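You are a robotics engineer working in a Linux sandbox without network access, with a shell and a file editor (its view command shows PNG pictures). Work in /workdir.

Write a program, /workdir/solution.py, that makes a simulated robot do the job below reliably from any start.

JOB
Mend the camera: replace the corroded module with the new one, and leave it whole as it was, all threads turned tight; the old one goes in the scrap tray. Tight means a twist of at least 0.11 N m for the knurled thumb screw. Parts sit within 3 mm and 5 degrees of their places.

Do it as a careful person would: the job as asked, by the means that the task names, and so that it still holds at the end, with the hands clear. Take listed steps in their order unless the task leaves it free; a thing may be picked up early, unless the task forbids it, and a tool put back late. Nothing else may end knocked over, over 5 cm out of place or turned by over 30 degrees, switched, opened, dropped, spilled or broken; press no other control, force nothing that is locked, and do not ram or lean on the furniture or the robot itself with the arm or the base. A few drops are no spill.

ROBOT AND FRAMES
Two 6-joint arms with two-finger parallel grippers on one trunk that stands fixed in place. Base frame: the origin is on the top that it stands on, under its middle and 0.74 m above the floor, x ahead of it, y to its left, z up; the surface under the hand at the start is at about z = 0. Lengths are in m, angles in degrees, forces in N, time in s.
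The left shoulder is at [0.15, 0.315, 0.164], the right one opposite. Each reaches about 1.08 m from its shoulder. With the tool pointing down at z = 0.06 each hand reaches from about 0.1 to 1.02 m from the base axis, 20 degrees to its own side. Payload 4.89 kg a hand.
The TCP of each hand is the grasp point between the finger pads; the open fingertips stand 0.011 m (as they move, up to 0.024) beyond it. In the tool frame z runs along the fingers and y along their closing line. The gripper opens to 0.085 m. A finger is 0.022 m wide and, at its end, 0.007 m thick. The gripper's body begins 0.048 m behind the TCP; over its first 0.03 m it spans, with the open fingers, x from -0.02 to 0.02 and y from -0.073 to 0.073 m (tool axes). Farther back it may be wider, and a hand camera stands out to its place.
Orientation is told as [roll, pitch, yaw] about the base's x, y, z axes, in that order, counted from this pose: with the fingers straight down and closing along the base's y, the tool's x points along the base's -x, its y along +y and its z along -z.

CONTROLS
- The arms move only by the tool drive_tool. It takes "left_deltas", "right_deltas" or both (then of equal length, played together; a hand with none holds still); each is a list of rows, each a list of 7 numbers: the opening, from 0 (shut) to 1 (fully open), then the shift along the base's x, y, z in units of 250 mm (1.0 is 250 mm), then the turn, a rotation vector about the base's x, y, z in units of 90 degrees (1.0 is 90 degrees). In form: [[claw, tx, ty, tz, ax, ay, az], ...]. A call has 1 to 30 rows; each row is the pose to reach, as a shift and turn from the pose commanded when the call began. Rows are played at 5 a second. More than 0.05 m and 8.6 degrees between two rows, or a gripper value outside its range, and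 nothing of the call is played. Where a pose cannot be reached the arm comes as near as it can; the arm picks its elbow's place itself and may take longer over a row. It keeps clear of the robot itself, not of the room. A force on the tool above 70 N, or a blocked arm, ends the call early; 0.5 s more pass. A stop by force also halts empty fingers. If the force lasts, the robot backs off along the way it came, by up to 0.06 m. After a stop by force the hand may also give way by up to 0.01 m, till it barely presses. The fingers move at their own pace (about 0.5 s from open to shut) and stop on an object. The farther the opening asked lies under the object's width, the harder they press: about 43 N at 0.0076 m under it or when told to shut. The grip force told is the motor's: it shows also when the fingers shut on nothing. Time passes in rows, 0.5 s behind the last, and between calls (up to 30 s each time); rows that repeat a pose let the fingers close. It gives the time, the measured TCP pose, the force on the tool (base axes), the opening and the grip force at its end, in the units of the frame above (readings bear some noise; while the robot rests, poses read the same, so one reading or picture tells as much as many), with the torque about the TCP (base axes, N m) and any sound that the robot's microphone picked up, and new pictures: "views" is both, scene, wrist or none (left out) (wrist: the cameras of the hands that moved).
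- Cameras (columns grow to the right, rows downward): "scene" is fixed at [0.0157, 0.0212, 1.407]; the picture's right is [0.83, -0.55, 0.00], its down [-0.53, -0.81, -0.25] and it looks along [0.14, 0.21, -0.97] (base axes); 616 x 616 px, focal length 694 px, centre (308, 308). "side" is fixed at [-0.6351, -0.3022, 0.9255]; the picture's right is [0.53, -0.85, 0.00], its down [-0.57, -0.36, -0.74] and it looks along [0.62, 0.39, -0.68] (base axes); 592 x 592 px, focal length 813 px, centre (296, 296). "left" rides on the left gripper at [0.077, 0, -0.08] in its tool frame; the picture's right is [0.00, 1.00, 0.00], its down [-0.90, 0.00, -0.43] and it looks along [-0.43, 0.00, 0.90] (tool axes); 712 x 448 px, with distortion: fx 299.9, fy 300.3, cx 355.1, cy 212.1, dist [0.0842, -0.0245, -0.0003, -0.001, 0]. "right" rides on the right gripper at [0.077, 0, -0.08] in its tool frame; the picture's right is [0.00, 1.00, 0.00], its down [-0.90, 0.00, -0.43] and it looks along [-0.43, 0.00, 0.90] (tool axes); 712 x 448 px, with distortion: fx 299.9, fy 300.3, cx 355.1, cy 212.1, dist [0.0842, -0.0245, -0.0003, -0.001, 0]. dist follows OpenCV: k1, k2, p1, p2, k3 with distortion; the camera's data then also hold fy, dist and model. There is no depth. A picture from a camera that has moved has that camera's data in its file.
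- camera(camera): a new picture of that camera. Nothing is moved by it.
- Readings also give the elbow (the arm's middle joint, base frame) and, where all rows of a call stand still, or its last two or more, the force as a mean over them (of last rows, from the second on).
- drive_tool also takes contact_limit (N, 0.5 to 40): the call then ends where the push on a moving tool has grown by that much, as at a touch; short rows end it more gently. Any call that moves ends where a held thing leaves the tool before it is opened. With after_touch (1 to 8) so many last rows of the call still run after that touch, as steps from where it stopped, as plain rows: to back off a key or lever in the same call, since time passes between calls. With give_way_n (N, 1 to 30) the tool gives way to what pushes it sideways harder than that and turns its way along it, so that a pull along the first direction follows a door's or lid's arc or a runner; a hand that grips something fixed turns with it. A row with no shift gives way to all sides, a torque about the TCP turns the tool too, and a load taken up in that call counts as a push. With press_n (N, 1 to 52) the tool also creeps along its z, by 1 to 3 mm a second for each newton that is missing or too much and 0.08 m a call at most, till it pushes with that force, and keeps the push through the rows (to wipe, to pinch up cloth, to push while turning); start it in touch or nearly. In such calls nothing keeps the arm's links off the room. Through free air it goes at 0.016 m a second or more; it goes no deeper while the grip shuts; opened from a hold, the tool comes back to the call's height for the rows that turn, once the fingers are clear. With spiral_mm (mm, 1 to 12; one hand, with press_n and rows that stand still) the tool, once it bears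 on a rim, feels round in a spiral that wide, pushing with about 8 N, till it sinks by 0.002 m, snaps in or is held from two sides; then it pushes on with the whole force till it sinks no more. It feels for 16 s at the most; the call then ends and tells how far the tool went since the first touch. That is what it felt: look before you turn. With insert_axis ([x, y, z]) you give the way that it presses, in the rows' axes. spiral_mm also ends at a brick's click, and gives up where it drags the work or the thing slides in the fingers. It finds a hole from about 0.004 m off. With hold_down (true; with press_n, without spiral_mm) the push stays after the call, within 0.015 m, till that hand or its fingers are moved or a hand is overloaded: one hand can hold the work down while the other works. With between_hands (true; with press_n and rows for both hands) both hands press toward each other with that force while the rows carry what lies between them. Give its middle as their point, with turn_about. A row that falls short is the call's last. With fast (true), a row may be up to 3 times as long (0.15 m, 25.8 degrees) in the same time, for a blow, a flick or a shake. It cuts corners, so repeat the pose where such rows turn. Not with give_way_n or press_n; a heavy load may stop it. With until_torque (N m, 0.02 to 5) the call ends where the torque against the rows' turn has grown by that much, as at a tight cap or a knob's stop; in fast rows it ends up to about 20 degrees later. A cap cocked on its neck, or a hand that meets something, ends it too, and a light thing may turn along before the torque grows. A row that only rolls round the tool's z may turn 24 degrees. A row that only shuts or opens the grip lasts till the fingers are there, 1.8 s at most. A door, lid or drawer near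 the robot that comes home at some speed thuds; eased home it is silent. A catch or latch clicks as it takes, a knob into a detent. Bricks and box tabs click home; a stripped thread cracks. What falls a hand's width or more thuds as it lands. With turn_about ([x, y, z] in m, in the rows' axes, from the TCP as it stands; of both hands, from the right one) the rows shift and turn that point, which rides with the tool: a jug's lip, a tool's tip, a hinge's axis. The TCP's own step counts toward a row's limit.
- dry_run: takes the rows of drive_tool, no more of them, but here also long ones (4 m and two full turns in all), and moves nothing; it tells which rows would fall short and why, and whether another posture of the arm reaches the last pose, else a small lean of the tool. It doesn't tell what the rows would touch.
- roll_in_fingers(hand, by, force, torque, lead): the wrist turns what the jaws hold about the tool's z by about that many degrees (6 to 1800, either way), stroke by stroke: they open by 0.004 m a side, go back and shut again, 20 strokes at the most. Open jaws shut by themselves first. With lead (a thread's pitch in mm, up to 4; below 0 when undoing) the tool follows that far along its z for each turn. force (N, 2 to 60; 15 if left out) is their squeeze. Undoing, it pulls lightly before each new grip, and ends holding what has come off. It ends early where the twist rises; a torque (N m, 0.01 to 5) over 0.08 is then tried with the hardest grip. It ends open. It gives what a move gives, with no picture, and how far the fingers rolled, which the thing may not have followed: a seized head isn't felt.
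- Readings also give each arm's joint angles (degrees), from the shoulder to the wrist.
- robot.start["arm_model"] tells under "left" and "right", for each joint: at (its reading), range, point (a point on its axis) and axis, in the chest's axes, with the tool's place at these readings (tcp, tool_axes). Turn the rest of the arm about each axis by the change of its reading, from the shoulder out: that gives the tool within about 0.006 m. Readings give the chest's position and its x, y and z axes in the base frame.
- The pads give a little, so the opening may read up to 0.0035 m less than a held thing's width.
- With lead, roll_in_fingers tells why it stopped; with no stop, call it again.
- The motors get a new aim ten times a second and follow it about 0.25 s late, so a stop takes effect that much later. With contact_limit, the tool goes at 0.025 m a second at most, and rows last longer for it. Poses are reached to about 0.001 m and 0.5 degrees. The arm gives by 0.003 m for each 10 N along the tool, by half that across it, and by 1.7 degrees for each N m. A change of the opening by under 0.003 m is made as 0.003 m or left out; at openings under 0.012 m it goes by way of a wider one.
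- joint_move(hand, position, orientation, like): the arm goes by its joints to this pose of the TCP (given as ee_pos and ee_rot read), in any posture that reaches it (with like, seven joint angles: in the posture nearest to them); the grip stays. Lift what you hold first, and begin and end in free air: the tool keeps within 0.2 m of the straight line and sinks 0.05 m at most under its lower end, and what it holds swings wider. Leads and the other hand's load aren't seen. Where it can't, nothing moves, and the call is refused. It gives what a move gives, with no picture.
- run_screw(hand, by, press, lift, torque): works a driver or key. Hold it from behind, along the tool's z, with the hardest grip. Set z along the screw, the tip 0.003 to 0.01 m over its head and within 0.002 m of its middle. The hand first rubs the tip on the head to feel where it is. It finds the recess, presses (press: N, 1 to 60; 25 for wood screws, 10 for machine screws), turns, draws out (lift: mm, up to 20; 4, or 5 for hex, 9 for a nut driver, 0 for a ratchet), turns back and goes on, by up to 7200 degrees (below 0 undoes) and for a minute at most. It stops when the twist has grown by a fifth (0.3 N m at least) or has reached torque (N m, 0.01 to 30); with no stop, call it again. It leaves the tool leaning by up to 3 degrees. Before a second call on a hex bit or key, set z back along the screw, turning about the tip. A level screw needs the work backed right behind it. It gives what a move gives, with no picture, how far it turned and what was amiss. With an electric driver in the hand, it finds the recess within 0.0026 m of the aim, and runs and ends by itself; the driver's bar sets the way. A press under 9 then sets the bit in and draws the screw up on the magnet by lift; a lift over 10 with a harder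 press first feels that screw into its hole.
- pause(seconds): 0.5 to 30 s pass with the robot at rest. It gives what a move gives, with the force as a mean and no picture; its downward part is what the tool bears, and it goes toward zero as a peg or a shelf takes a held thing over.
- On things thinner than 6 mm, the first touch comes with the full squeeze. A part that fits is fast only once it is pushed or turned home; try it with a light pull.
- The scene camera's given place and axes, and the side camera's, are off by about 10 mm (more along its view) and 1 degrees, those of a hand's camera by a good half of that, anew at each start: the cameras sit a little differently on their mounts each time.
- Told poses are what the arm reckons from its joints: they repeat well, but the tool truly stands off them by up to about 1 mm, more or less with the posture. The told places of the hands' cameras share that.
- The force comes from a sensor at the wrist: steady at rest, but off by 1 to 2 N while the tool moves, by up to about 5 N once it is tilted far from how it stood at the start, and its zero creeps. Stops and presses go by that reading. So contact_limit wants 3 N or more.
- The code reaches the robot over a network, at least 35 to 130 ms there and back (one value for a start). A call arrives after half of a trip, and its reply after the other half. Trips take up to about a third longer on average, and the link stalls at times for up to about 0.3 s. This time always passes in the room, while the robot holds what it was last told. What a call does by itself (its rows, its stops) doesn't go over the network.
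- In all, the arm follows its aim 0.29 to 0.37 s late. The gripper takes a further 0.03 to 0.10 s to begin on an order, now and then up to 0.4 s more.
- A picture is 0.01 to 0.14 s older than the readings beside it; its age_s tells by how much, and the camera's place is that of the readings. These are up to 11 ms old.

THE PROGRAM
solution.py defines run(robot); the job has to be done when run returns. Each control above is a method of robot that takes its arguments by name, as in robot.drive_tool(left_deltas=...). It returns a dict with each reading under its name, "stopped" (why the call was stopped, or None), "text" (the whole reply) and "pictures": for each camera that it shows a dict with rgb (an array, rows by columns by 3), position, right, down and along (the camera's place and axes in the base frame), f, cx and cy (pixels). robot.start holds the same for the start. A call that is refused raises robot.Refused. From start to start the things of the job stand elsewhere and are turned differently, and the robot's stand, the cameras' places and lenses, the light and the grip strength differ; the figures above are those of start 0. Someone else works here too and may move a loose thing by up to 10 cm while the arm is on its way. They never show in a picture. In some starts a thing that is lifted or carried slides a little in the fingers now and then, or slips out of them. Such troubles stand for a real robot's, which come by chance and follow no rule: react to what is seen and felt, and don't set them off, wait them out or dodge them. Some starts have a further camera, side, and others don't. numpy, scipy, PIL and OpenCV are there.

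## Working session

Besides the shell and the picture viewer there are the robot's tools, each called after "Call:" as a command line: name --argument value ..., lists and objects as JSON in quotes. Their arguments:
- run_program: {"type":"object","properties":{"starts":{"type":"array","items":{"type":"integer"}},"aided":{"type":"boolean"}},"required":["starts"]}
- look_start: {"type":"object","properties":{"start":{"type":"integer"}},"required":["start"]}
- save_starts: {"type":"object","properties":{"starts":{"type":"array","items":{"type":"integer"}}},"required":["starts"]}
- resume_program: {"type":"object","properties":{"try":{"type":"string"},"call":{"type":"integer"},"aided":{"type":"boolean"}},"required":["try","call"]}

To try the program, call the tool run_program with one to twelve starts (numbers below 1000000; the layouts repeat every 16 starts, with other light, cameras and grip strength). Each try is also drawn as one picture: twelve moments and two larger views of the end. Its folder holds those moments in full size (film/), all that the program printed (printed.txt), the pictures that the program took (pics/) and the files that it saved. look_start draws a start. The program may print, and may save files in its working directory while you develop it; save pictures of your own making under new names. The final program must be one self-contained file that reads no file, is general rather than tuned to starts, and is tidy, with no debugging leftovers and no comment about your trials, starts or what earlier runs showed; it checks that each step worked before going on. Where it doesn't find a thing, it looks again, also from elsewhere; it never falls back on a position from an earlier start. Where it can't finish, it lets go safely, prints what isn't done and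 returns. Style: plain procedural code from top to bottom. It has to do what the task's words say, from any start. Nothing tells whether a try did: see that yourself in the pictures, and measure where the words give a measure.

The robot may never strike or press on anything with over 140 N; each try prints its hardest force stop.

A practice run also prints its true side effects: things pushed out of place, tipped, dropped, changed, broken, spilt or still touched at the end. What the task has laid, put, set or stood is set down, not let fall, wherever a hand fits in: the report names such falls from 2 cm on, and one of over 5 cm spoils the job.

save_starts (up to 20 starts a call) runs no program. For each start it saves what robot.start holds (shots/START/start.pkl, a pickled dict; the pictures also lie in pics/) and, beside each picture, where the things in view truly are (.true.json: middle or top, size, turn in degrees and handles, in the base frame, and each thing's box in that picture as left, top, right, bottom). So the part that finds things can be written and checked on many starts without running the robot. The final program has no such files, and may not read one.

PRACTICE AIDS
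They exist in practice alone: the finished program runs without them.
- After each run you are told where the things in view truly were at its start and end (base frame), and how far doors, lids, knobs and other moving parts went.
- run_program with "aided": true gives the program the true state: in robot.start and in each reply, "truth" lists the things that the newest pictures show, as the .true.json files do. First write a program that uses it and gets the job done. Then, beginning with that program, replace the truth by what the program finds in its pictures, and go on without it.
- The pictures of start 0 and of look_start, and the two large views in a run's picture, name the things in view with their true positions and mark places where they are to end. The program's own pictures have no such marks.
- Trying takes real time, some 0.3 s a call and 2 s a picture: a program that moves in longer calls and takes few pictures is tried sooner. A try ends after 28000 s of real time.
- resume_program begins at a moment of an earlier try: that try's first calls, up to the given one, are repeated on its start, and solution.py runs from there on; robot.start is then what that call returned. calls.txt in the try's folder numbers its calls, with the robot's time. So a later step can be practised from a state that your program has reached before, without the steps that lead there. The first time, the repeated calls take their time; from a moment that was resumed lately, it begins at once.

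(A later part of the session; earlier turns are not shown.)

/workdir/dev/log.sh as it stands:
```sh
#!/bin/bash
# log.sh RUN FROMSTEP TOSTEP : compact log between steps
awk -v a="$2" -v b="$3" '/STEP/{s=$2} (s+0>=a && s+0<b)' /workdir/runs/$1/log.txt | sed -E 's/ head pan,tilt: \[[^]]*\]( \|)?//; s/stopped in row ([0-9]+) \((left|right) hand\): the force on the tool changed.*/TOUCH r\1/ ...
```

```bash
cd /workdir; cat /tmp/mocks.txt; for s in 64 65 66; do echo == $s; dev/log.sh 036_start$s 3 16 190 | grep -E 'DROP|LOCATE|PLAN|Mishap|EASED|STEP' | uniq | cut -c1-190; done
```

```text
0 OK t=775 calls=404 looks=51 cpu=24 rig:l45 new:l65 new:l7 rig:l45 {'hit board': (222, (-0.007))}
1 OK t=755 calls=405 looks=55 cpu=42 new:r90 new:r60 new:r7 {'hit board': (228, (-0.007))}
2 OK t=1030 calls=516 looks=72 cpu=70 lef:r45 lef:l45 rig:l45 new:l50 new:l14 lef:l45 lef:r45 lef:r45 rig:l45 {'force': 108, 'hit board': (277, (-0.007))} M:the right arm was held up on its way
3 OK t=779 calls=408 looks=55 cpu=28 new:r90e new:r60 new:r7 {'hit board': (230, (-0.007))}
4 OK t=764 calls=395 looks=51 cpu=23 new:r60 new:r7 {'hit board': (217, (-0.007))}
5 OK t=806 calls=419 looks=54 cpu=25 rig:r45 rig:r45 new:r40 new:r7 rig:r45 {'force': 119, 'hit board': (237, (-0.007))} M:the right arm was held up on its way
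6 OK t=783 calls=407 looks=51 cpu=29 rig:r45 new:r45 new:r7 rig:r45 {'hit board': (223, (-0.007))}
7 OK t=775 calls=407 looks=55 cpu=30 new:r75 new:r45 new:r7 {'hit board': (230, (-0.007))}
8 OK t=773 calls=401 looks=51 cpu=26 new:r45 new:r7 {'hit board': (219, (-0.007))}
9 OK t=756 calls=393 looks=51 cpu=38 new:r55 new:r14 {'hit board': (216, (-0.007))}
10 OK t=774 calls=407 looks=55 cpu=40 new:r90e new:r60 new:r7 {'hit board': (228, (-0.007))}
11 OK t=775 calls=410 looks=55 cpu=30 new:l90 new:l45 new:l7 {'hit board': (230, (-0.007))}
12 OK t=741 calls=392 looks=51 cpu=24 new:l60 new:l7 {'hit board': (214, (-0.007))}
13 OK t=852 calls=460 looks=59 cpu=27 new:l60 new:l7 new:l7 {'hit board': (282, (-0.007))} M:the new module does not go into its place
14 OK t=777 calls=402 looks=51 cpu=23 new:r60 new:r7 {'hit board': (220, (-0.007))}
15 FAIL t=677 calls=341 looks=49 cpu=206 lef:r45 rig:r45 new:l65 new:l65 new:l0 new:r45 new:r14 new:r14 new:r14 new:r14 new:r14  M:there is no clear way for the right arm M:there is no clear way for the right arm M:there is no cle
== 64
  STEP 3 call 25
  PLAN ('left thumb screw','table') left lean 0 w 0.016 table board xy [-235.  -33.   18.] 0.4s
  DROP left thumb screw lift 0 3 board xyz [-62.   0. 124.]
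Mishap: the left thumb screw slipped out of the fingers
  LOCATE left thumb screw sure 0.87 [197.8 242.7  47.3] z([0. 0. 1.]) y-135.1 tilt 0 board [-62.   0.  47.] err [-0.2 -0.3  0.8] truth [0.198,0.243,0.047] yaw 7.0 tilt 0 1.1s
  PLAN ('left thumb screw','table') left lean 0 w 0.016 table board xy [-235.  -33.   18.] 0.4s
  EASED 2.2
  STEP 4 call 105
  PLAN ('right thumb screw','table') left lean 45 w 0.016 table board xy [123. 116.   8.] 1.0s
  DROP right thumb screw lift 1 3 board xyz [ 75.  13. 117.]
Mishap: the right thumb screw slipped out of the fingers
  LOCATE right thumb screw sure 0.81 [110.1 156.   46.3] z([0. 0. 1.]) y-135.0 tilt 0 board [62. -1. 46.] err [ 0.1 -0.  -0.2] truth [0.11,0.156,0.047] yaw -9.0 tilt 0 1.1s
  PLAN ('right thumb screw','table') left lean 45 w 0.016 table board xy [ 179. -110.    8.] 0.9s
Mishap: the right thumb screw is stuck
  PLAN ('right thumb screw','table') left lean 45 w 0.016 table board xy [123. 116.   8.] 0.9s
  STEP 5 call 182
  PLAN ('left thumb screw','seat') left lean 0 w 0.016 seat board xy [-62.   0.  46.] 0.2s
  DROP left thumb screw go 0 7 board xyz [-181.   -8.  124.]
Mishap: the left thumb screw slipped out of the fingers
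  LOCATE left thumb screw sure 0.53 [331.2 459.7   9.4] z([-0.482 -0.876  0.   ]) y-118.8 tilt 90 board [-309.  -59.    9.] err [-1.   0.3  1.4] truth [0.332,0.459,0.008] yaw 153.0 tilt 90 1
  LOCATE left thumb screw sure 0.76 [327.9 453.1  15.4] z([ 0. -0. -1.]) y90.9 tilt 180 board [-302.  -56.   15.] err [-4.1 -5.9  6.9] truth [0.332,0.459,0.008] yaw 153.0 tilt 90 1.1s
  PLAN ('left thumb screw','seat') left lean 135 w 0.016 stage board xy [-330.  -81.    8.] 1.9s
Mishap: the fingers missed the left thumb screw
  LOCATE left thumb screw sure 0.68 [322.4 443.9  16.8] z([ 0.  0. -1.]) y-145.4 tilt 180 board [-292.  -54.   17.] err [-4.6 -6.1  8.3] truth [0.327,0.45,0.008] yaw 144.0 tilt 90 1.2s
  PLAN ('left thumb screw','seat') left lean 135 w 0.016 stage board xy [-315.  -95.    8.] 0.4s
Mishap: the fingers missed the left thumb screw
  LOCATE left thumb screw sure 0.72 [320.6 444.3   9.4] z([-0.071 -0.997  0.   ]) y-94.1 tilt 90 board [-291.  -55.    9.] err [-0.5 -1.2  1.4] truth [0.321,0.445,0.008] yaw 174.0 tilt 90 1.
  PLAN ('left thumb screw','seat') left lean 135 w 0.016 stage board xy [-330.  -25.    8.] 0.3s
  PLAN ('left thumb screw','seat') left lean 45 w 0.016 seat board xy [-62.   0.  46.] 0.0s
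  LOCATE left thumb screw sure 0.75 [367.  454.1  10.4] z([ 0.493 -0.87   0.   ]) y-60.5 tilt 90 board [-331.  -29.   10.] err [ 0.2 -0.3  2.4] truth [0.367,0.454,0.008] yaw -155.0 tilt 90 1
  PLAN ('left thumb screw','seat') left lean 45 w 0.016 seat board xy [-62.   0.  46.] 0.0s
  LOCATE left thumb screw sure 0.82 [367.1 454.9   9.3] z([ 0.482 -0.876  0.   ]) y-61.2 tilt 90 board [-331.  -30.    9.] err [0.3 0.4 1.3] truth [0.367,0.454,0.008] yaw -155.0 tilt 90 1.1s
  PLAN ('left thumb screw','seat') left lean 45 w 0.016 seat board xy [-62.   0.  46.] 0.0s
  LOCATE left thumb screw sure 0.81 [367.  454.3  10.6] z([ 0.495 -0.869  0.   ]) y-60.3 tilt 90 board [-331.  -30.   11.] err [ 0.3 -0.1  2.6] truth [0.367,0.454,0.008] yaw -155.0 tilt 90 1
  PLAN ('left thumb screw','seat') left lean 135 w 0.016 stage board xy [-330.  -25.    8.] 0.3s
Mishap: the fingers missed the left thumb screw
  LOCATE left thumb screw sure 0.77 [370.6 447.   10.4] z([ 0.521 -0.853  0.   ]) y-58.6 tilt 90 board [-328.  -22.   10.] err [-0.2 -0.4  2.4] truth [0.371,0.447,0.008] yaw -150.0 tilt 90 1
  PLAN ('left thumb screw','seat') left lean 45 w 0.016 seat board xy [-62.   0.  46.] 0.0s
  LOCATE left thumb screw sure 0.76 [370.2 447.5  10.3] z([ 0.563 -0.827  0.   ]) y-55.8 tilt 90 board [-328.  -22.   10.] err [-0.5  0.1  2.3] truth [0.371,0.447,0.008] yaw -150.0 tilt 90 1
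  PLAN ('left thumb screw','seat') left lean 45 w 0.016 seat board xy [-62.   0.  46.] 0.0s
  EASED -0.7
  STEP 6 call 330
  PLAN ('right thumb screw','seat') left lean 45 w 0.016 seat board xy [62.  0. 46.] 0.0s
  DROP right thumb screw go 18 21 board xyz [ 77.  14. 113.]
Mishap: the right thumb screw slipped out of the fingers
  LOCATE right thumb screw sure 0.42 [107.  165.2  45.1] z([0. 0. 1.]) y-135.0 tilt 0 board [58. -9. 45.] err [-44.    3.2 -11.4] truth [0.151,0.162,0.057] yaw -3.0 tilt 180 1.1s
  LOCATE none
  LOCATE right thumb screw sure -0.01 [263.2 355.5  30.4] z([0. 0. 1.]) y-135.3 tilt 0 board [-187.  -33.   30.] err [ 65.2 112.5 -16.1] truth [0.198,0.243,0.047] yaw 150.0 tilt 0 1.3s
  LOCATE right thumb screw sure 0.04 [262.7 354.4  20.4] z([0. 0. 1.]) y-135.1 tilt 0 board [-186.  -32.   20.] err [ 64.7 111.4 -26.1] truth [0.198,0.243,0.047] yaw 150.0 tilt 0 1.1s
  LOCATE none
  LOCATE right thumb screw sure 0.51 [116.  263.8  12.3] z([-0.69   0.724  0.   ]) y133.6 tilt 90 board [-18. -72.  12.] err [-82.3  21.2 -34.7] truth [0.198,0.243,0.047] yaw 150.0 tilt 0 1.
  LOCATE right thumb screw sure 0.33 [74.  14.5 96.3] z([-0.631 -0.776  0.   ]) y-129.1 tilt 90 board [188.  75.  96.] err [ -77.3 -147.9   39.3] truth [0.151,0.162,0.057] yaw -3.0 tilt 180 
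  LOCATE right thumb screw sure 0.49 [109.9 279.6  21.8] z([-0.13   0.992  0.   ]) y97.5 tilt 90 board [-25. -87.  22.] err [-88.2  37.1 -25.2] truth [0.198,0.243,0.047] yaw 150.0 tilt 0 1.1
  LOCATE right thumb screw sure 0.51 [165.7 165.7  73.6] z([-0.473 -0.881  0.   ]) y-118.2 tilt 90 board [16. 33. 74.] err [14.4  3.3 16.6] truth [0.151,0.162,0.057] yaw -3.0 tilt 180 1.0s
  LOCATE right thumb screw sure 0.32 [113.9 154.1  49.2] z([0. 0. 1.]) y-135.0 tilt 0 board [61.  4. 49.] err [-37.1  -7.9  -7.3] truth [0.151,0.162,0.057] yaw -3.0 tilt 180 1.2s
  LOCATE right thumb screw sure 0.52 [157.9 159.6  52.7] z([-1.    -0.026  0.   ]) y-178.5 tilt 90 board [26. 32. 53.] err [ 6.4 -2.4 -4.3] truth [0.151,0.162,0.057] yaw -3.0 tilt 180 1.1s
  LOCATE right thumb screw sure 0.45 [120.3 268.6   7.6] z([-0.999  0.048  0.   ]) y177.2 tilt 90 board [-24. -72.   8.] err [-78.2  25.6 -39.4] truth [0.198,0.243,0.047] yaw 150.0 tilt 0 1.
  LOCATE right thumb screw sure 0.54 [114.9 261.   11.8] z([-0.254  0.967  0.   ]) y104.7 tilt 90 board [-15. -71.  12.] err [-83.2  18.4 -35.2] truth [0.198,0.243,0.047] yaw 150.0 tilt 0 1.
  LOCATE none
  LOCATE right thumb screw sure 0.25 [540.4 171.6 135.5] z([-0.746 -0.666  0.   ]) y-138.2 tilt 90 board [-253.  293.  136.] err [342.  -71.8  88.5] truth [0.198,0.243,0.047] yaw 150.0 tilt 
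  LOCATE right thumb screw sure 0.57 [115.2 262.7  13.1] z([-0.403  0.915  0.   ]) y113.8 tilt 90 board [-16. -72.  13.] err [-83.   20.1 -33.9] truth [0.198,0.243,0.047] yaw 150.0 tilt 0 1.
Mishap: there is no room to move the right thumb screw
== 65
  STEP 3 call 22
  PLAN ('left thumb screw','table') right lean 0 w 0.016 table board xy [-235.  -33.   18.] 0.4s
  DROP left thumb screw lift 1 3 board xyz [-62.  -0. 124.]
Mishap: the left thumb screw slipped out of the fingers
  LOCATE left thumb screw sure 0.76 [ 180.9 -225.6   46.3] z([0. 0. 1.]) y-50.6 tilt 0 board [-62.   0.  46.] err [-0.1  0.4 -0.2] truth [0.181,-0.226,0.047] yaw 140.0 tilt 0 1.4s
  PLAN ('left thumb screw','table') right lean 0 w 0.016 table board xy [-235.  -33.   18.] 0.4s
  EASED 2.1
  STEP 4 call 97
  PLAN ('right thumb screw','table') right lean 0 w 0.016 table board xy [-186.  -32.   18.] 0.4s
  DROP right thumb screw go 0 2 board xyz [ 62.  -0. 144.]
Mishap: the right thumb screw slipped out of the fingers
  LOCATE right thumb screw sure 0.92 [ 268.5 -313.1   45.5] z([0. 0. 1.]) y-41.7 tilt 0 board [61.  0. 46.] err [-0.5  0.9 -1. ] truth [0.269,-0.314,0.047] yaw 117.0 tilt 0 1.2s
  PLAN ('right thumb screw','table') right lean 0 w 0.016 table board xy [-186.  -32.   18.] 0.4s
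  EASED 2.3
  STEP 5 call 164
  PLAN ('left thumb screw','seat') right lean 0 w 0.016 seat board xy [-62.   0.  46.] 0.2s
  DROP left thumb screw lift 3 5 board xyz [-235.  -35.  124.]
Mishap: the left thumb screw slipped out of the fingers
  LOCATE left thumb screw sure 0.94 [  -7.1 -163.2   13.1] z([ 0.  0. -1.]) y-166.1 tilt 180 board [-239.  -89.   13.] err [-0.1  0.8 -2.4] truth [-0.007,-0.164,0.015] yaw 36.0 tilt 180 1.1s
  LOCATE left thumb screw sure 0.90 [  -7.1 -162.4   12. ] z([ 0.  0. -1.]) y-171.4 tilt 180 board [-240.  -88.   12.] err [-0.1  1.6 -3.5] truth [-0.007,-0.164,0.015] yaw 36.0 tilt 180 1.2s
Mishap: there is no room to move the left thumb screw
== 66
  STEP 3 call 27
  PLAN ('left thumb screw','table') right lean 45 w 0.016 table board xy [165. 251.   8.] 0.7s
  DROP left thumb screw go 1 3 board xyz [-62.  19. 157.]
Mishap: the left thumb screw slipped out of the fingers
  LOCATE left thumb screw sure 0.85 [118.  261.8  46.8] z([0. 0. 1.]) y-66.7 tilt 0 board [-62.  -1.  47.] err [-0.  -0.2  0.3] truth [0.118,0.262,0.047] yaw 29.0 tilt 0 1.1s
Mishap: there is no room to move the left thumb screw
```

```bash
cd /workdir; for s in 67 68 70; do echo == $s; dev/log.sh 036_start$s 3 16 190 | grep -E 'DROP|LOCATE|PLAN|Mishap|EASED|STEP' | uniq | cut -c1-190; done
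```

```text
== 67
  STEP 3 call 25
  PLAN ('left thumb screw','table') right lean 0 w 0.016 table board xy [-235.  -33.   18.] 0.4s
  DROP left thumb screw lift 1 3 board xyz [-62.   0. 124.]
Mishap: the left thumb screw slipped out of the fingers
  LOCATE left thumb screw sure 0.77 [ 180.2 -225.9   47.1] z([0. 0. 1.]) y-44.9 tilt 0 board [-62.  -0.  47.] err [-0.8  0.1  0.6] truth [0.181,-0.226,0.047] yaw 112.0 tilt 0 1.3s
  PLAN ('left thumb screw','table') right lean 0 w 0.016 table board xy [-235.  -33.   18.] 0.4s
  EASED 2.1
  STEP 4 call 100
  PLAN ('right thumb screw','table') right lean 0 w 0.016 table board xy [-185.  -33.   18.] 0.4s
  DROP right thumb screw lift 0 3 board xyz [ 62.   0. 123.]
Mishap: the right thumb screw slipped out of the fingers
  LOCATE right thumb screw sure 0.82 [ 267.6 -314.    46.1] z([0. 0. 1.]) y-45.2 tilt 0 board [62. -1. 46.] err [-1.4  0.  -0.4] truth [0.269,-0.314,0.047] yaw 107.0 tilt 0 1.1s
  PLAN ('right thumb screw','table') right lean 0 w 0.016 table board xy [-185.  -33.   18.] 0.4s
  EASED 2.0
  STEP 5 call 163
  PLAN ('left thumb screw','seat') right lean 0 w 0.016 seat board xy [-62.  -0.  46.] 0.2s
  DROP left thumb screw go 6 19 board xyz [-154.   -2.  127.]
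Mishap: the left thumb screw slipped out of the fingers
  LOCATE left thumb screw sure 0.93 [ 143.4 -145.7   12.9] z([ 0. -0. -1.]) y153.8 tilt 180 board [-145.   31.   13.] err [-0.6 -0.7 -2.6] truth [0.144,-0.145,0.015] yaw 50.0 tilt 180 1.3s
Mishap: there is no room to move the left thumb screw
== 68
  STEP 3 call 22
  PLAN ('left thumb screw','table') right lean 0 w 0.016 table board xy [-235.  -33.   18.] 0.4s
  DROP left thumb screw lift 1 3 board xyz [-62.  -0. 123.]
Mishap: the left thumb screw slipped out of the fingers
  LOCATE left thumb screw sure 0.74 [ 181.4 -225.2   47.3] z([0. 0. 1.]) y-45.2 tilt 0 board [-63.   1.  47.] err [0.4 0.8 0.8] truth [0.181,-0.226,0.047] yaw 140.0 tilt 0 1.4s
  PLAN ('left thumb screw','table') right lean 0 w 0.016 table board xy [-235.  -33.   18.] 0.4s
Mishap: the left thumb screw slipped out of the fingers
  LOCATE left thumb screw sure 0.94 [  33.5 -129.2   18.7] z([0. 0. 1.]) y-45.4 tilt 0 board [-235.  -36.   19.] err [-0.5 -1.2 -1.8] truth [0.034,-0.128,0.021] yaw -135.0 tilt 10 1.3s
  PLAN ('left thumb screw','table') right lean 0 w 0.016 table board xy [-235.  -32.   18.] 0.4s
  EASED 12.2
  EASED 12.4
  EASED 12.6
  EASED 12.7
  EASED 11.2
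  EASED 0.2
  STEP 4 call 147
  PLAN ('right thumb screw','table') right lean 0 w 0.016 table board xy [-185.  -32.   18.] 0.4s
  DROP right thumb screw lift 1 3 board xyz [ 62.  -1. 124.]
Mishap: the right thumb screw slipped out of the fingers
  LOCATE right thumb screw sure 0.85 [ 268.7 -313.8   45.8] z([0. 0. 1.]) y-45.3 tilt 0 board [62.  0. 46.] err [-0.3  0.2 -0.7] truth [0.269,-0.314,0.047] yaw 113.0 tilt 0 1.1s
  PLAN ('right thumb screw','table') right lean 0 w 0.016 table board xy [-185.  -32.   18.] 0.4s
  EASED 2.2
  STEP 5 call 210
  PLAN ('left thumb screw','seat') right lean 0 w 0.016 seat board xy [-62.  -0.  46.] 0.2s
  DROP left thumb screw lift 2 5 board xyz [-235.  -35.  124.]
Mishap: the left thumb screw slipped out of the fingers
  LOCATE left thumb screw sure 0.95 [  33.3 -128.7   18.8] z([0. 0. 1.]) y-44.9 tilt 0 board [-236.  -36.   19.] err [-0.7 -0.7 -1.7] truth [0.034,-0.128,0.021] yaw -97.0 tilt 10 1.1s
  PLAN ('left thumb screw','seat') right lean 0 w 0.016 seat board xy [-62.  -0.  46.] 0.2s
  EASED 8.2
  EASED 8.0
  EASED 6.9
  STEP 6 call 265
  PLAN ('right thumb screw','seat') right lean 0 w 0.016 seat board xy [62.  0. 46.] 0.2s
  DROP right thumb screw lower 0 7 board xyz [ 62.   0. 115.]
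Mishap: the right thumb screw slipped out of the fingers
  LOCATE right thumb screw sure 0.68 [ 375.7 -383.4   12.2] z([-0.75  -0.661  0.   ]) y-138.6 tilt 90 board [186.  27.  12.] err [0.3 2.2 4.2] truth [0.375,-0.386,0.008] yaw 130.0 tilt 90 1.
  LOCATE right thumb screw sure 0.63 [ 376.2 -384.9   11.5] z([-0.757 -0.653  0.   ]) y-139.2 tilt 90 board [188.  26.  11.] err [0.8 0.8 3.5] truth [0.375,-0.386,0.008] yaw 130.0 tilt 90 1.
Mishap: there is no room to move the right thumb screw
== 70
  STEP 3 call 26
  PLAN ('left thumb screw','table') right lean 0 w 0.016 table board xy [-235.  -33.   18.] 0.4s
  DROP left thumb screw lower 6 13 board xyz [-233.  -34.   88.]
Mishap: the left thumb screw slipped out of the fingers
  LOCATE left thumb screw sure 0.57 [  72.4 -172.6   30.5] z([-0.493  0.87   0.   ]) y119.6 tilt 90 board [-227.  -39.   30.] err [ 3.1 -9.2  9.5] truth [0.069,-0.163,0.021] yaw -156.0 tilt 
  PLAN ('left thumb screw','table') left lean 135 w 0.016 table board xy [-245.   37.    8.] 0.2s
  PLAN ('left thumb screw','table') left lean 135 w 0.016 table board xy [-231.   78.    8.] 0.2s
Mishap: the fingers missed the left thumb screw
  LOCATE left thumb screw sure 0.89 [  68.5 -159.6   19. ] z([0. 0. 1.]) y-21.6 tilt 0 board [-239.  -33.   19.] err [-1.5  1.4 -1.5] truth [0.07,-0.161,0.021] yaw -154.0 tilt 10 1.3s
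  PLAN ('left thumb screw','table') right lean 0 w 0.016 table board xy [-234.  -33.   18.] 0.4s
  EASED 12.7
  EASED 12.9
  EASED 12.5
  EASED 11.9
  EASED 12.7
  EASED 12.6
  EASED 12.7
  EASED 12.6
  EASED 12.5
  EASED 11.5
  EASED 0.2
  STEP 4 call 211
  PLAN ('right thumb screw','table') right lean 45 w 0.016 table board xy [123. 121.   8.] 1.0s
  DROP right thumb screw lower 11 14 board xyz [133. 139.  45.]
Mishap: the right thumb screw slipped out of the fingers
  LOCATE right thumb screw sure 0.64 [ 475.9 -299.    14.2] z([ 0.  0. -1.]) y-168.9 tilt 180 board [148. 157.  14.] err [-7.1 -3.   5.7] truth [0.483,-0.296,0.008] yaw -86.0 tilt 90 1.0s
  PLAN ('right thumb screw','table') right lean 135 w 0.016 table board xy [151. 150.   8.] 0.3s
  STEP 5 call 273
  PLAN ('left thumb screw','seat') right lean 0 w 0.016 seat board xy [-62.  -0.  46.] 0.2s
  DROP left thumb screw go 2 10 board xyz [-157.   -3.  125.]
Mishap: the left thumb screw slipped out of the fingers
  LOCATE left thumb screw sure 0.90 [ 166.8 -115.8   13.4] z([ 0.  0. -1.]) y-174.5 tilt 180 board [-200.   69.   13.] err [ 0.8 -0.8 -2.1] truth [0.166,-0.115,0.015] yaw -9.0 tilt 180 1.4s
  LOCATE left thumb screw sure 0.95 [ 166.6 -116.2   13.4] z([ 0. -0. -1.]) y152.0 tilt 180 board [-200.   68.   13.] err [ 0.6 -1.2 -2.1] truth [0.166,-0.115,0.015] yaw -9.0 tilt 180 1.2s
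  PLAN ('left thumb screw','seat') right lean 135 w 0.016 stage board xy [-203.   79.    8.] 0.5s
Mishap: the fingers missed the left thumb screw
  LOCATE left thumb screw sure 0.99 [ 161.4 -112.5   13.2] z([ 0.  0. -1.]) y-159.9 tilt 180 board [-206.   67.   13.] err [ 0.4 -1.5 -2.3] truth [0.161,-0.111,0.015] yaw -9.0 tilt 180 1.2s
  PLAN ('left thumb screw','seat') right lean 135 w 0.016 stage board xy [-217.   65.    8.] 0.5s
Mishap: the fingers missed the left thumb screw
  LOCATE left thumb screw sure 0.95 [ 158.  -111.8   14. ] z([ 0. -0. -1.]) y131.4 tilt 180 board [-209.   65.   14.] err [-0.  -0.8 -1.5] truth [0.158,-0.111,0.015] yaw -12.0 tilt 180 1.1s
Mishap: there is no room to move the left thumb screw
```

```bash
cd /workdir; dev/log.sh 036_start68 3 4 220 | grep -A22 -m2 'PLAN' | tail -24 | cut -c1-220; echo; grep -h "FIT.*thumb" runs/036_start6[4578]/log.txt | grep '0.021\]' | cut -c1-200
```

```text
  LOCATE left thumb screw sure 0.74 [ 181.4 -225.2   47.3] z([0. 0. 1.]) y-45.2 tilt 0 board [-63.   1.  47.] err [0.4 0.8 0.8] truth [0.181,-0.226,0.047] yaw 140.0 tilt 0 1.4s
  PLAN ('left thumb screw','table') right lean 0 w 0.016 table board xy [-235.  -33.   18.] 0.4s
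   c81 197 r bring>go 11 [0.1811,-0.2261,0.134] [0.1,-0.2,-45.0] F [-0.3,0.3,0.2] Tz 0.0 w 0.0276 
   c82 199 r shift_part>pick>straight 3 [0.1817,-0.2262,0.0961] [0.1,-0.2,-45.0] F [0.4,-0.3,-0.1] Tz 0.02 w 0.0276 
   c83 201 r shift_part>pick>straight 9 [0.1816,-0.2261,0.074] [0.1,-0.2,-45.0] F [0.7,0.4,0.0] Tz 0.0 w 0.0276 
   c84 203 r shift_part>pick>set_fingers 3 [0.1814,-0.2263,0.0741] [0.0,-0.2,-45.5] F [-0.6,-0.5,0.0] Tz 0.03 w 0.0168 
   c85 205 r pick>shift 10 [0.1814,-0.2263,0.0898] [0.1,-0.2,-45.5] F [0.5,0.5,-0.7] Tz 0.0 w 0.0168 
   c86 206 r shift_part>pick>straight 3 [0.1811,-0.2261,0.1235] [0.1,-0.1,-45.5] F [0.5,0.8,-0.2] Tz -0.02 w 0.0168 
   c87 211 r shift_part>carry_to>go 19 [0.0365,-0.1268,0.1242] [-0.1,-0.1,44.5] F [1.2,0.9,0.0] Tz 0.01 w 0.0168 
  c88 pic v013 right ['bring','shift_part']
  HOLD left thumb screw False [0. 0. 0.] [0. 0. 0.] was err [0.4 0.  0. ] now err [0.4 0.  0. ] truth [0.036,-0.127,0.097] yaw -131.0 tilt 0 own yaw 44.8
  FIT holder like 0.93 [  53.7 -144.     0. ] z([0. 0. 1.]) y-45.1 moved [0.3 0.6 0. ] [0. 0. 0.] no truth
   c89 212 r shift_part>carry_to>go 2 [0.0365,-0.1266,0.123] [-0.1,-0.1,44.4] F [0.5,0.5,0.0] Tz 0.0 w 0.0168 
   c90 215 r lower>shift 13 [0.0357,-0.1267,0.0749] [-0.1,-0.4,44.9] F [0.2,1.1,0.6] Tz 0.0 w 0.0072 stopped in row 11: the held thing left the tool
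Mishap: the left thumb screw slipped out of the fingers
   c91 216 r recover>set_fingers 3 [0.0358,-0.1266,0.075] [-0.1,-0.5,44.9] F [0.4,0.8,0.5] Tz 0.01 w 0.0152 
   c92 218 r recover>shift 5 [0.0356,-0.1268,0.1497] [-0.1,-0.5,44.9] F [0.5,0.2,-0.4] Tz 0.0 w 0.0152 
   c93 219 r examine>look_at>go 2 [0.0357,-0.1273,0.1599] [-0.2,0.1,44.9] F [0.5,0.5,-0.3] Tz 0.0 w 0.0852 
  c94 pic v014 right ['examine','look_at']
   c95 224 r examine>look_at>go 21 [0.0669,-0.1183,0.1521] [10.6,-10.7,155.1] F [0.3,-0.6,-0.3] Tz -0.01 w 0.0852 
   c96 227 r examine>look_at>go 9 [0.0791,-0.1146,0.1528] [0.0,-20.0,-164.9] F [0.1,0.3,-0.6] Tz 0.02 w 0.0852 
  c97 pic v015 right ['examine','look_at']
   c98 232 r examine>look_at>go 20 [0.0754,-0.1196,0.1771] [13.3,12.5,83.8] F [0.4,-0.9,-1.2] Tz -0.03 w 0.0852 
   c99 237 r examine>look_at>go 20 [0.0711,-0.1242,0.2045] [-17.1,-0.5,-30.4] F [0.8,-0.1,0.0] Tz -0.03 w 0.0852 

  FIT left thumb screw like 1.00 [296.8 390.9  18. ] z([0. 0. 1.]) y-104.9 moved [0.2 1.4 0. ] [0. 0. 0.] err [-0.2  0.9 -2.5] truth [0.297, 0.39, 0.021] yaw 38.0 tilt 1
  FIT left thumb screw like 1.00 [296.6 391.   18. ] z([0. 0. 1.]) y-104.9 moved [0.  1.3 0. ] [0. 0. 0.] err [-0.4  1.  -2.5] truth [0.297, 0.39, 0.021] yaw 38.0 tilt 1
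  FIT left thumb screw like 0.95 [296.3 391.5  18. ] z([0. 0. 1.]) y-104.9 moved [-0.3  0.5  0. ] [0. 0. 0.] err [-0.7  1.5 -2.5] truth [0.297, 0.39, 0.021] yaw 38.0 tilt 1
  FIT left thumb screw like 0.97 [  33.8 -128.5   18. ] z([0. 0. 1.]) y45.4 moved [-1.1 -2.1  0. ] [0. 0. 0.] err [-0.2 -0.5 -2.5] truth [0.034, -0.128, 0.021] yaw -123.0 tilt 9
  FIT right thumb screw like 0.99 [  71.2 -160.9   18. ] z([0. 0. 1.]) y-44.6 moved [1.2 0.5 0. ] [0. 0. 0.] err [ 1.2  1.1 -2.5] truth [0.07, -0.162, 0.021] yaw 113.0 tilt 0
  FIT left thumb screw like 0.98 [  33.  -129.3   18. ] z([0. 0. 1.]) y45.0 moved [-3.  -3.9  0. ] [0. 0. 0.] err [-1.  -1.3 -2.5] truth [0.034, -0.128, 0.021] yaw -123.0 tilt 9
  FIT left thumb screw like 0.96 [  34. -128.   18.] z([0. 0. 1.]) y45.0 moved [1.  1.3 0. ] [0. 0. 0.] err [ 0.   0.  -2.5] truth [0.034, -0.128, 0.021] yaw -123.0 tilt 9
  FIT left thumb screw like 0.89 [  33.7 -128.2   18. ] z([0. 0. 1.]) y45.3 moved [-0.5 -0.5  0. ] [0. 0. 0.] err [-1.3 -0.2 -2.5] truth [0.035, -0.128, 0.021] yaw -158.0 tilt 0
  FIT right thumb screw like 0.98 [  70.2 -163.6   18. ] z([0. 0. 1.]) y-45.0 moved [ 0.8 -0.6  0. ] [0. 0. 0.] err [ 0.2 -0.6 -2.5] truth [0.07, -0.163, 0.021] yaw 108.0 tilt 0
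  FIT left thumb screw like 0.99 [  33.6 -128.3   18. ] z([0. 0. 1.]) y45.5 moved [-0.2 -0.4  0. ] [0. 0. 0.] err [-1.4 -0.3 -2.5] truth [0.035, -0.128, 0.021] yaw -158.0 tilt 0
  FIT left thumb screw like 0.92 [  34.3 -127.9   18. ] z([0. 0. 1.]) y45.5 moved [0.7 0.4 0. ] [0. 0. 0.] err [-0.7  0.1 -2.5] truth [0.035, -0.128, 0.021] yaw -158.0 tilt 0
  FIT left thumb screw like 0.98 [  34.8 -128.6   18.7] z([0. 0. 1.]) y44.6 moved [1.3 0.5 0. ] [0. 0. 0.] err [ 0.8 -0.6 -1.8] truth [0.034, -0.128, 0.021] yaw -135.0 tilt 10
  FIT left thumb screw like 1.00 [  34.4 -128.2   18. ] z([0. 0. 1.]) y44.8 moved [-1.6 -2.   0. ] [0. 0. 0.] err [ 0.4 -0.2 -2.5] truth [0.034, -0.128, 0.021] yaw -135.0 tilt 10
  FIT right thumb screw like 0.99 [  72.5 -161.1   18. ] z([0. 0. 1.]) y-45.0 moved [1.5 0.5 0. ] [0. 0. 0.] err [ 1.5  0.9 -2.5] truth [0.071, -0.162, 0.021] yaw 113.0 tilt 0
  FIT left thumb screw like 0.99 [  33.2 -129.3   18. ] z([0. 0. 1.]) y44.8 moved [-2.8 -3.1  0. ] [0. 0. 0.] err [-0.8 -1.3 -2.5] truth [0.034, -0.128, 0.021] yaw -135.0 tilt 10
  FIT left thumb screw like 0.99 [  34.6 -128.1   18. ] z([0. 0. 1.]) y44.8 moved [1.3 1.2 0. ] [0. 0. 0.] err [ 0.6 -0.1 -2.5] truth [0.034, -0.128, 0.021] yaw -135.0 tilt 10
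  FIT left thumb screw like 0.98 [  34.1 -128.4   18.8] z([0. 0. 1.]) y45.1 moved [0.8 0.3 0. ] [0. 0. 0.] err [ 0.1 -0.4 -1.7] truth [0.034, -0.128, 0.021] yaw -97.0 tilt 10
  FIT right thumb screw like 0.96 [  72.2 -160.8   18. ] z([0. 0. 1.]) y-45.0 moved [1.2 0.8 0. ] [0. 0. 0.] err [ 1.2  1.2 -2.5] truth [0.071, -0.162, 0.021] yaw 113.0 tilt 0
  FIT right thumb screw like 0.98 [  72.8 -161.4   18. ] z([0. 0. 1.]) y-45.0 moved [ 0.7 -0.6  0. ] [0. 0. 0.] err [ 1.8  0.6 -2.5] truth [0.071, -0.162, 0.021] yaw 113.0 tilt 0
```

```bash
cd /workdir; dev/log.sh 036_start70 5 6 220 | grep -B9 -m2 'fingers missed' | cut -c1-220; echo;  dev/log.sh 036_start64 4 5 220 | grep -B9 -m2 'stuck' | cut -c1-220; echo; dev/log.sh 036_start68 5 6 220 | grep -A30 -m2 'PLAN' | tail -30| cut -c1-220
```

```text
  c301 pic v041 right ['examine','look_at']
  LOCATE left thumb screw sure 0.95 [ 166.6 -116.2   13.4] z([ 0. -0. -1.]) y152.0 tilt 180 board [-200.   68.   13.] err [ 0.6 -1.2 -2.1] truth [0.166,-0.115,0.015] yaw -9.0 tilt 180 1.2s
  PLAN ('left thumb screw','seat') right lean 135 w 0.016 stage board xy [-203.   79.    8.] 0.5s
   c302 645 r bring>go 9 [0.2199,-0.1443,0.0688] [-0.2,-45.1,152.3] F [-0.6,0.0,0.6] Tz -0.02 w 0.0277 
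  c303 pic v042 right ['attempt','bring']
  FIT left thumb screw like 0.82 [ 169.5 -117.2   15. ] z([ 0. -0. -1.]) y62.0 moved [ 2.9 -1.   0. ] [0. 0. 0.] err [ 3.5 -2.2 -0.5] truth [0.166,-0.115,0.015] yaw -9.0 tilt 180
   c304 647 r shift_part>pick>straight 3 [0.1989,-0.1333,0.0415] [-0.1,-44.8,151.8] F [0.8,0.7,1.1] Tz 0.1 w 0.0277 
   c305 649 r shift_part>pick>straight 9 [0.1862,-0.1259,0.0265] [-0.1,-44.8,151.8] F [-0.1,0.1,1.0] Tz 0.0 w 0.0277 
   c306 651 r shift_part>pick>set_fingers 3 [0.1854,-0.1262,0.0264] [-0.1,-44.8,151.8] F [-0.3,-0.3,1.0] Tz -0.03 w 0.0073 
Mishap: the fingers missed the left thumb screw
--
  c315 pic v045 right ['examine','look_at']
  LOCATE left thumb screw sure 0.99 [ 161.4 -112.5   13.2] z([ 0.  0. -1.]) y-159.9 tilt 180 board [-206.   67.   13.] err [ 0.4 -1.5 -2.3] truth [0.161,-0.111,0.015] yaw -9.0 tilt 180 1.2s
  PLAN ('left thumb screw','seat') right lean 135 w 0.016 stage board xy [-217.   65.    8.] 0.5s
   c316 676 r bring>go 20 [0.2165,-0.1384,0.069] [-0.1,45.2,-25.3] F [-0.1,0.3,0.4] Tz 0.04 w 0.0271 
  c317 pic v046 right ['attempt','bring']
  FIT left thumb screw like 0.99 [ 162.5 -112.6   15. ] z([ 0.  0. -1.]) y65.1 moved [ 1.1 -0.1  0. ] [0. 0. 0.] err [ 1.5 -1.6 -0.5] truth [0.161,-0.111,0.015] yaw -9.0 tilt 180
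   c318 677 r shift_part>pick>straight 3 [0.1929,-0.1274,0.0416] [-0.1,45.2,-24.8] F [0.4,-0.2,0.5] Tz 0.0 w 0.0271 
   c319 680 r shift_part>pick>straight 9 [0.1796,-0.1202,0.0265] [-0.1,45.1,-24.8] F [0.1,0.2,1.5] Tz 0.03 w 0.0271 
   c320 681 r shift_part>pick>set_fingers 3 [0.1803,-0.1211,0.0277] [0.0,45.2,-24.8] F [1.8,0.0,5.8] Tz 0.07 w 0.0059 
Mishap: the fingers missed the left thumb screw

  c149 pic v017 left ['examine','look_at']
  LOCATE right thumb screw sure 0.81 [110.1 156.   46.3] z([0. 0. 1.]) y-135.0 tilt 0 board [62. -1. 46.] err [ 0.1 -0.  -0.2] truth [0.11,0.156,0.047] yaw -9.0 tilt 0 1.1s
  PLAN ('right thumb screw','table') left lean 45 w 0.016 table board xy [ 179. -110.    8.] 0.9s
   c150 373 l bring>go 22 [0.1104,0.0945,0.1099] [-0.2,44.9,-90.2] F [0.7,1.8,1.0] Tz 0.07 w 0.0269 
   c151 374 l shift_part>pick>straight 3 [0.1103,0.1218,0.0825] [-0.3,44.9,-90.3] F [0.3,0.8,0.6] Tz 0.01 w 0.0269 
   c152 377 l shift_part>pick>straight 9 [0.1105,0.1376,0.0672] [-0.3,44.9,-90.3] F [0.5,1.0,0.6] Tz 0.04 w 0.0269 
   c153 378 l shift_part>pick>set_fingers 3 [0.1103,0.1374,0.0673] [0.1,45.1,-90.0] F [0.1,0.6,0.9] Tz 0.07 w 0.0168 
   c154 379 l pick>shift 10 [0.1105,0.1374,0.0676] [0.1,45.0,-90.0] F [-0.6,1.5,0.0] Tz -0.08 w 0.0168 TOUCH r4
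   c155 381 l shift_part>pick>straight 2 [0.1105,0.1372,0.0675] [0.1,45.0,-90.0] F [-0.2,1.5,-0.2] Tz -0.04 w 0.0168 
Mishap: the right thumb screw is stuck

   c233 502 r bring>go 6 [0.1407,-0.0832,0.1878] [1.5,-14.3,-65.6] F [0.0,-0.3,0.3] Tz 0.02 w 0.0272 
   c234 507 r bring>go 18 [0.0334,-0.1289,0.1058] [-0.1,0.2,45.3] F [1.0,0.4,0.2] Tz 0.01 w 0.0272 
   c235 508 r bring>go 1 [0.0336,-0.1288,0.1058] [-0.1,0.3,45.2] F [0.8,0.8,0.3] Tz 0.0 w 0.0272 
  c236 pic v030 right ['attempt','bring']
  FIT left thumb screw like 0.98 [  34.1 -128.4   18.8] z([0. 0. 1.]) y45.1 moved [0.8 0.3 0. ] [0. 0. 0.] err [ 0.1 -0.4 -1.7] truth [0.034,-0.128,0.021] yaw -97.0 tilt 10
   c237 509 r shift_part>pick>straight 3 [0.0336,-0.1284,0.0684] [0.0,-0.1,45.2] F [0.1,0.3,0.2] Tz 0.02 w 0.0272 
   c238 512 r shift_part>pick>straight 9 [0.0339,-0.1279,0.0462] [0.0,-0.1,45.2] F [-0.1,0.3,0.0] Tz 0.01 w 0.0272 
   c239 513 r shift_part>pick>set_fingers 3 [0.0341,-0.1281,0.0463] [0.0,-0.1,45.2] F [0.6,0.1,-0.3] Tz 0.0 w 0.0168 
   c240 516 r pick>shift 10 [0.0336,-0.1284,0.0624] [0.0,-0.1,45.2] F [0.8,0.5,-0.8] Tz 0.0 w 0.0168 
   c241 517 r shift_part>pick>straight 5 [0.0341,-0.1284,0.1236] [0.0,-0.1,45.2] F [-0.1,-0.5,-0.2] Tz 0.0 w 0.0168 
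   c242 522 r shift_part>carry_to>go 19 [0.1814,-0.2263,0.1236] [0.1,-0.1,-45.2] F [0.1,0.6,0.1] Tz 0.01 w 0.0168 
  c243 pic v031 right ['bring','shift_part']
  HOLD left thumb screw True [0. 0. 0.] [0. 0. 0.] was err [-0.7  0.8 -1.4] now err [-0.7  0.8 -1.4] truth [0.182,-0.227,0.098] yaw 170.0 tilt 8 own yaw -45.3
   c244 524 r lower>shift 7 [0.1812,-0.2265,0.096] [0.1,-0.1,-45.2] F [0.6,0.1,0.0] Tz 0.01 w 0.0168 
   c245 527 r lower>shift 17 [0.1815,-0.2263,0.0822] [0.1,-0.1,-45.2] F [0.4,0.0,0.8] Tz 0.0 w 0.0168 TOUCH r10
   c246 528 r ease_in>shift 2 [0.1814,-0.2264,0.0822] [0.1,-0.1,-45.2] F [0.3,0.3,0.3] Tz 0.01 w 0.0168 
   c247 529 r ease_in>shift 7 [0.1814,-0.2263,0.0822] [0.1,-0.1,-45.2] F [0.5,0.3,1.1] Tz 0.01 w 0.0168 TOUCH r3
  EASED 8.2
   c248 530 r put_in>shift 2 [0.1812,-0.2265,0.085] [0.1,-0.1,-45.2] F [0.5,0.1,-0.4] Tz 0.0 w 0.0168 
   c249 531 r shift_part>put_in>straight 2 [0.1828,-0.226,0.0849] [0.1,-0.1,-45.2] F [-0.2,0.3,-0.5] Tz 0.01 w 0.0168 
   c250 533 r lower>shift 11 [0.183,-0.226,0.0822] [0.1,-0.1,-45.2] F [0.8,0.3,0.7] Tz 0.01 w 0.0168 TOUCH r4
   c251 534 r ease_in>shift 2 [0.183,-0.226,0.0822] [0.1,-0.1,-45.2] F [1.1,0.0,0.3] Tz 0.01 w 0.0168 
   c252 535 r ease_in>shift 7 [0.1828,-0.2262,0.0822] [0.1,-0.1,-45.2] F [0.0,-0.3,0.6] Tz 0.0 w 0.0168 TOUCH r4
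  EASED 8.2
   c253 536 r put_in>shift 2 [0.1824,-0.2262,0.085] [0.1,-0.1,-45.2] F [0.1,-0.1,-1.3] Tz -0.01 w 0.0168 
   c254 537 r shift_part>put_in>straight 2 [0.1814,-0.2257,0.0851] [0.1,-0.1,-45.2] F [0.4,0.5,-0.7] Tz 0.01 w 0.0168 
   c255 539 r lower>shift 11 [0.1819,-0.2253,0.0821] [0.1,-0.1,-45.2] F [1.0,0.3,-0.3] Tz 0.02 w 0.0168 TOUCH r4
   c256 540 r ease_in>shift 2 [0.1818,-0.2254,0.082] [0.1,-0.1,-45.2] F [0.7,0.0,-0.4] Tz 0.01 w 0.0168 
   c257 541 r ease_in>shift 7 [0.1817,-0.2254,0.082] [0.1,-0.1,-45.2] F [0.5,0.1,0.3] Tz 0.02 w 0.0168 TOUCH r3
  EASED 8.0
```

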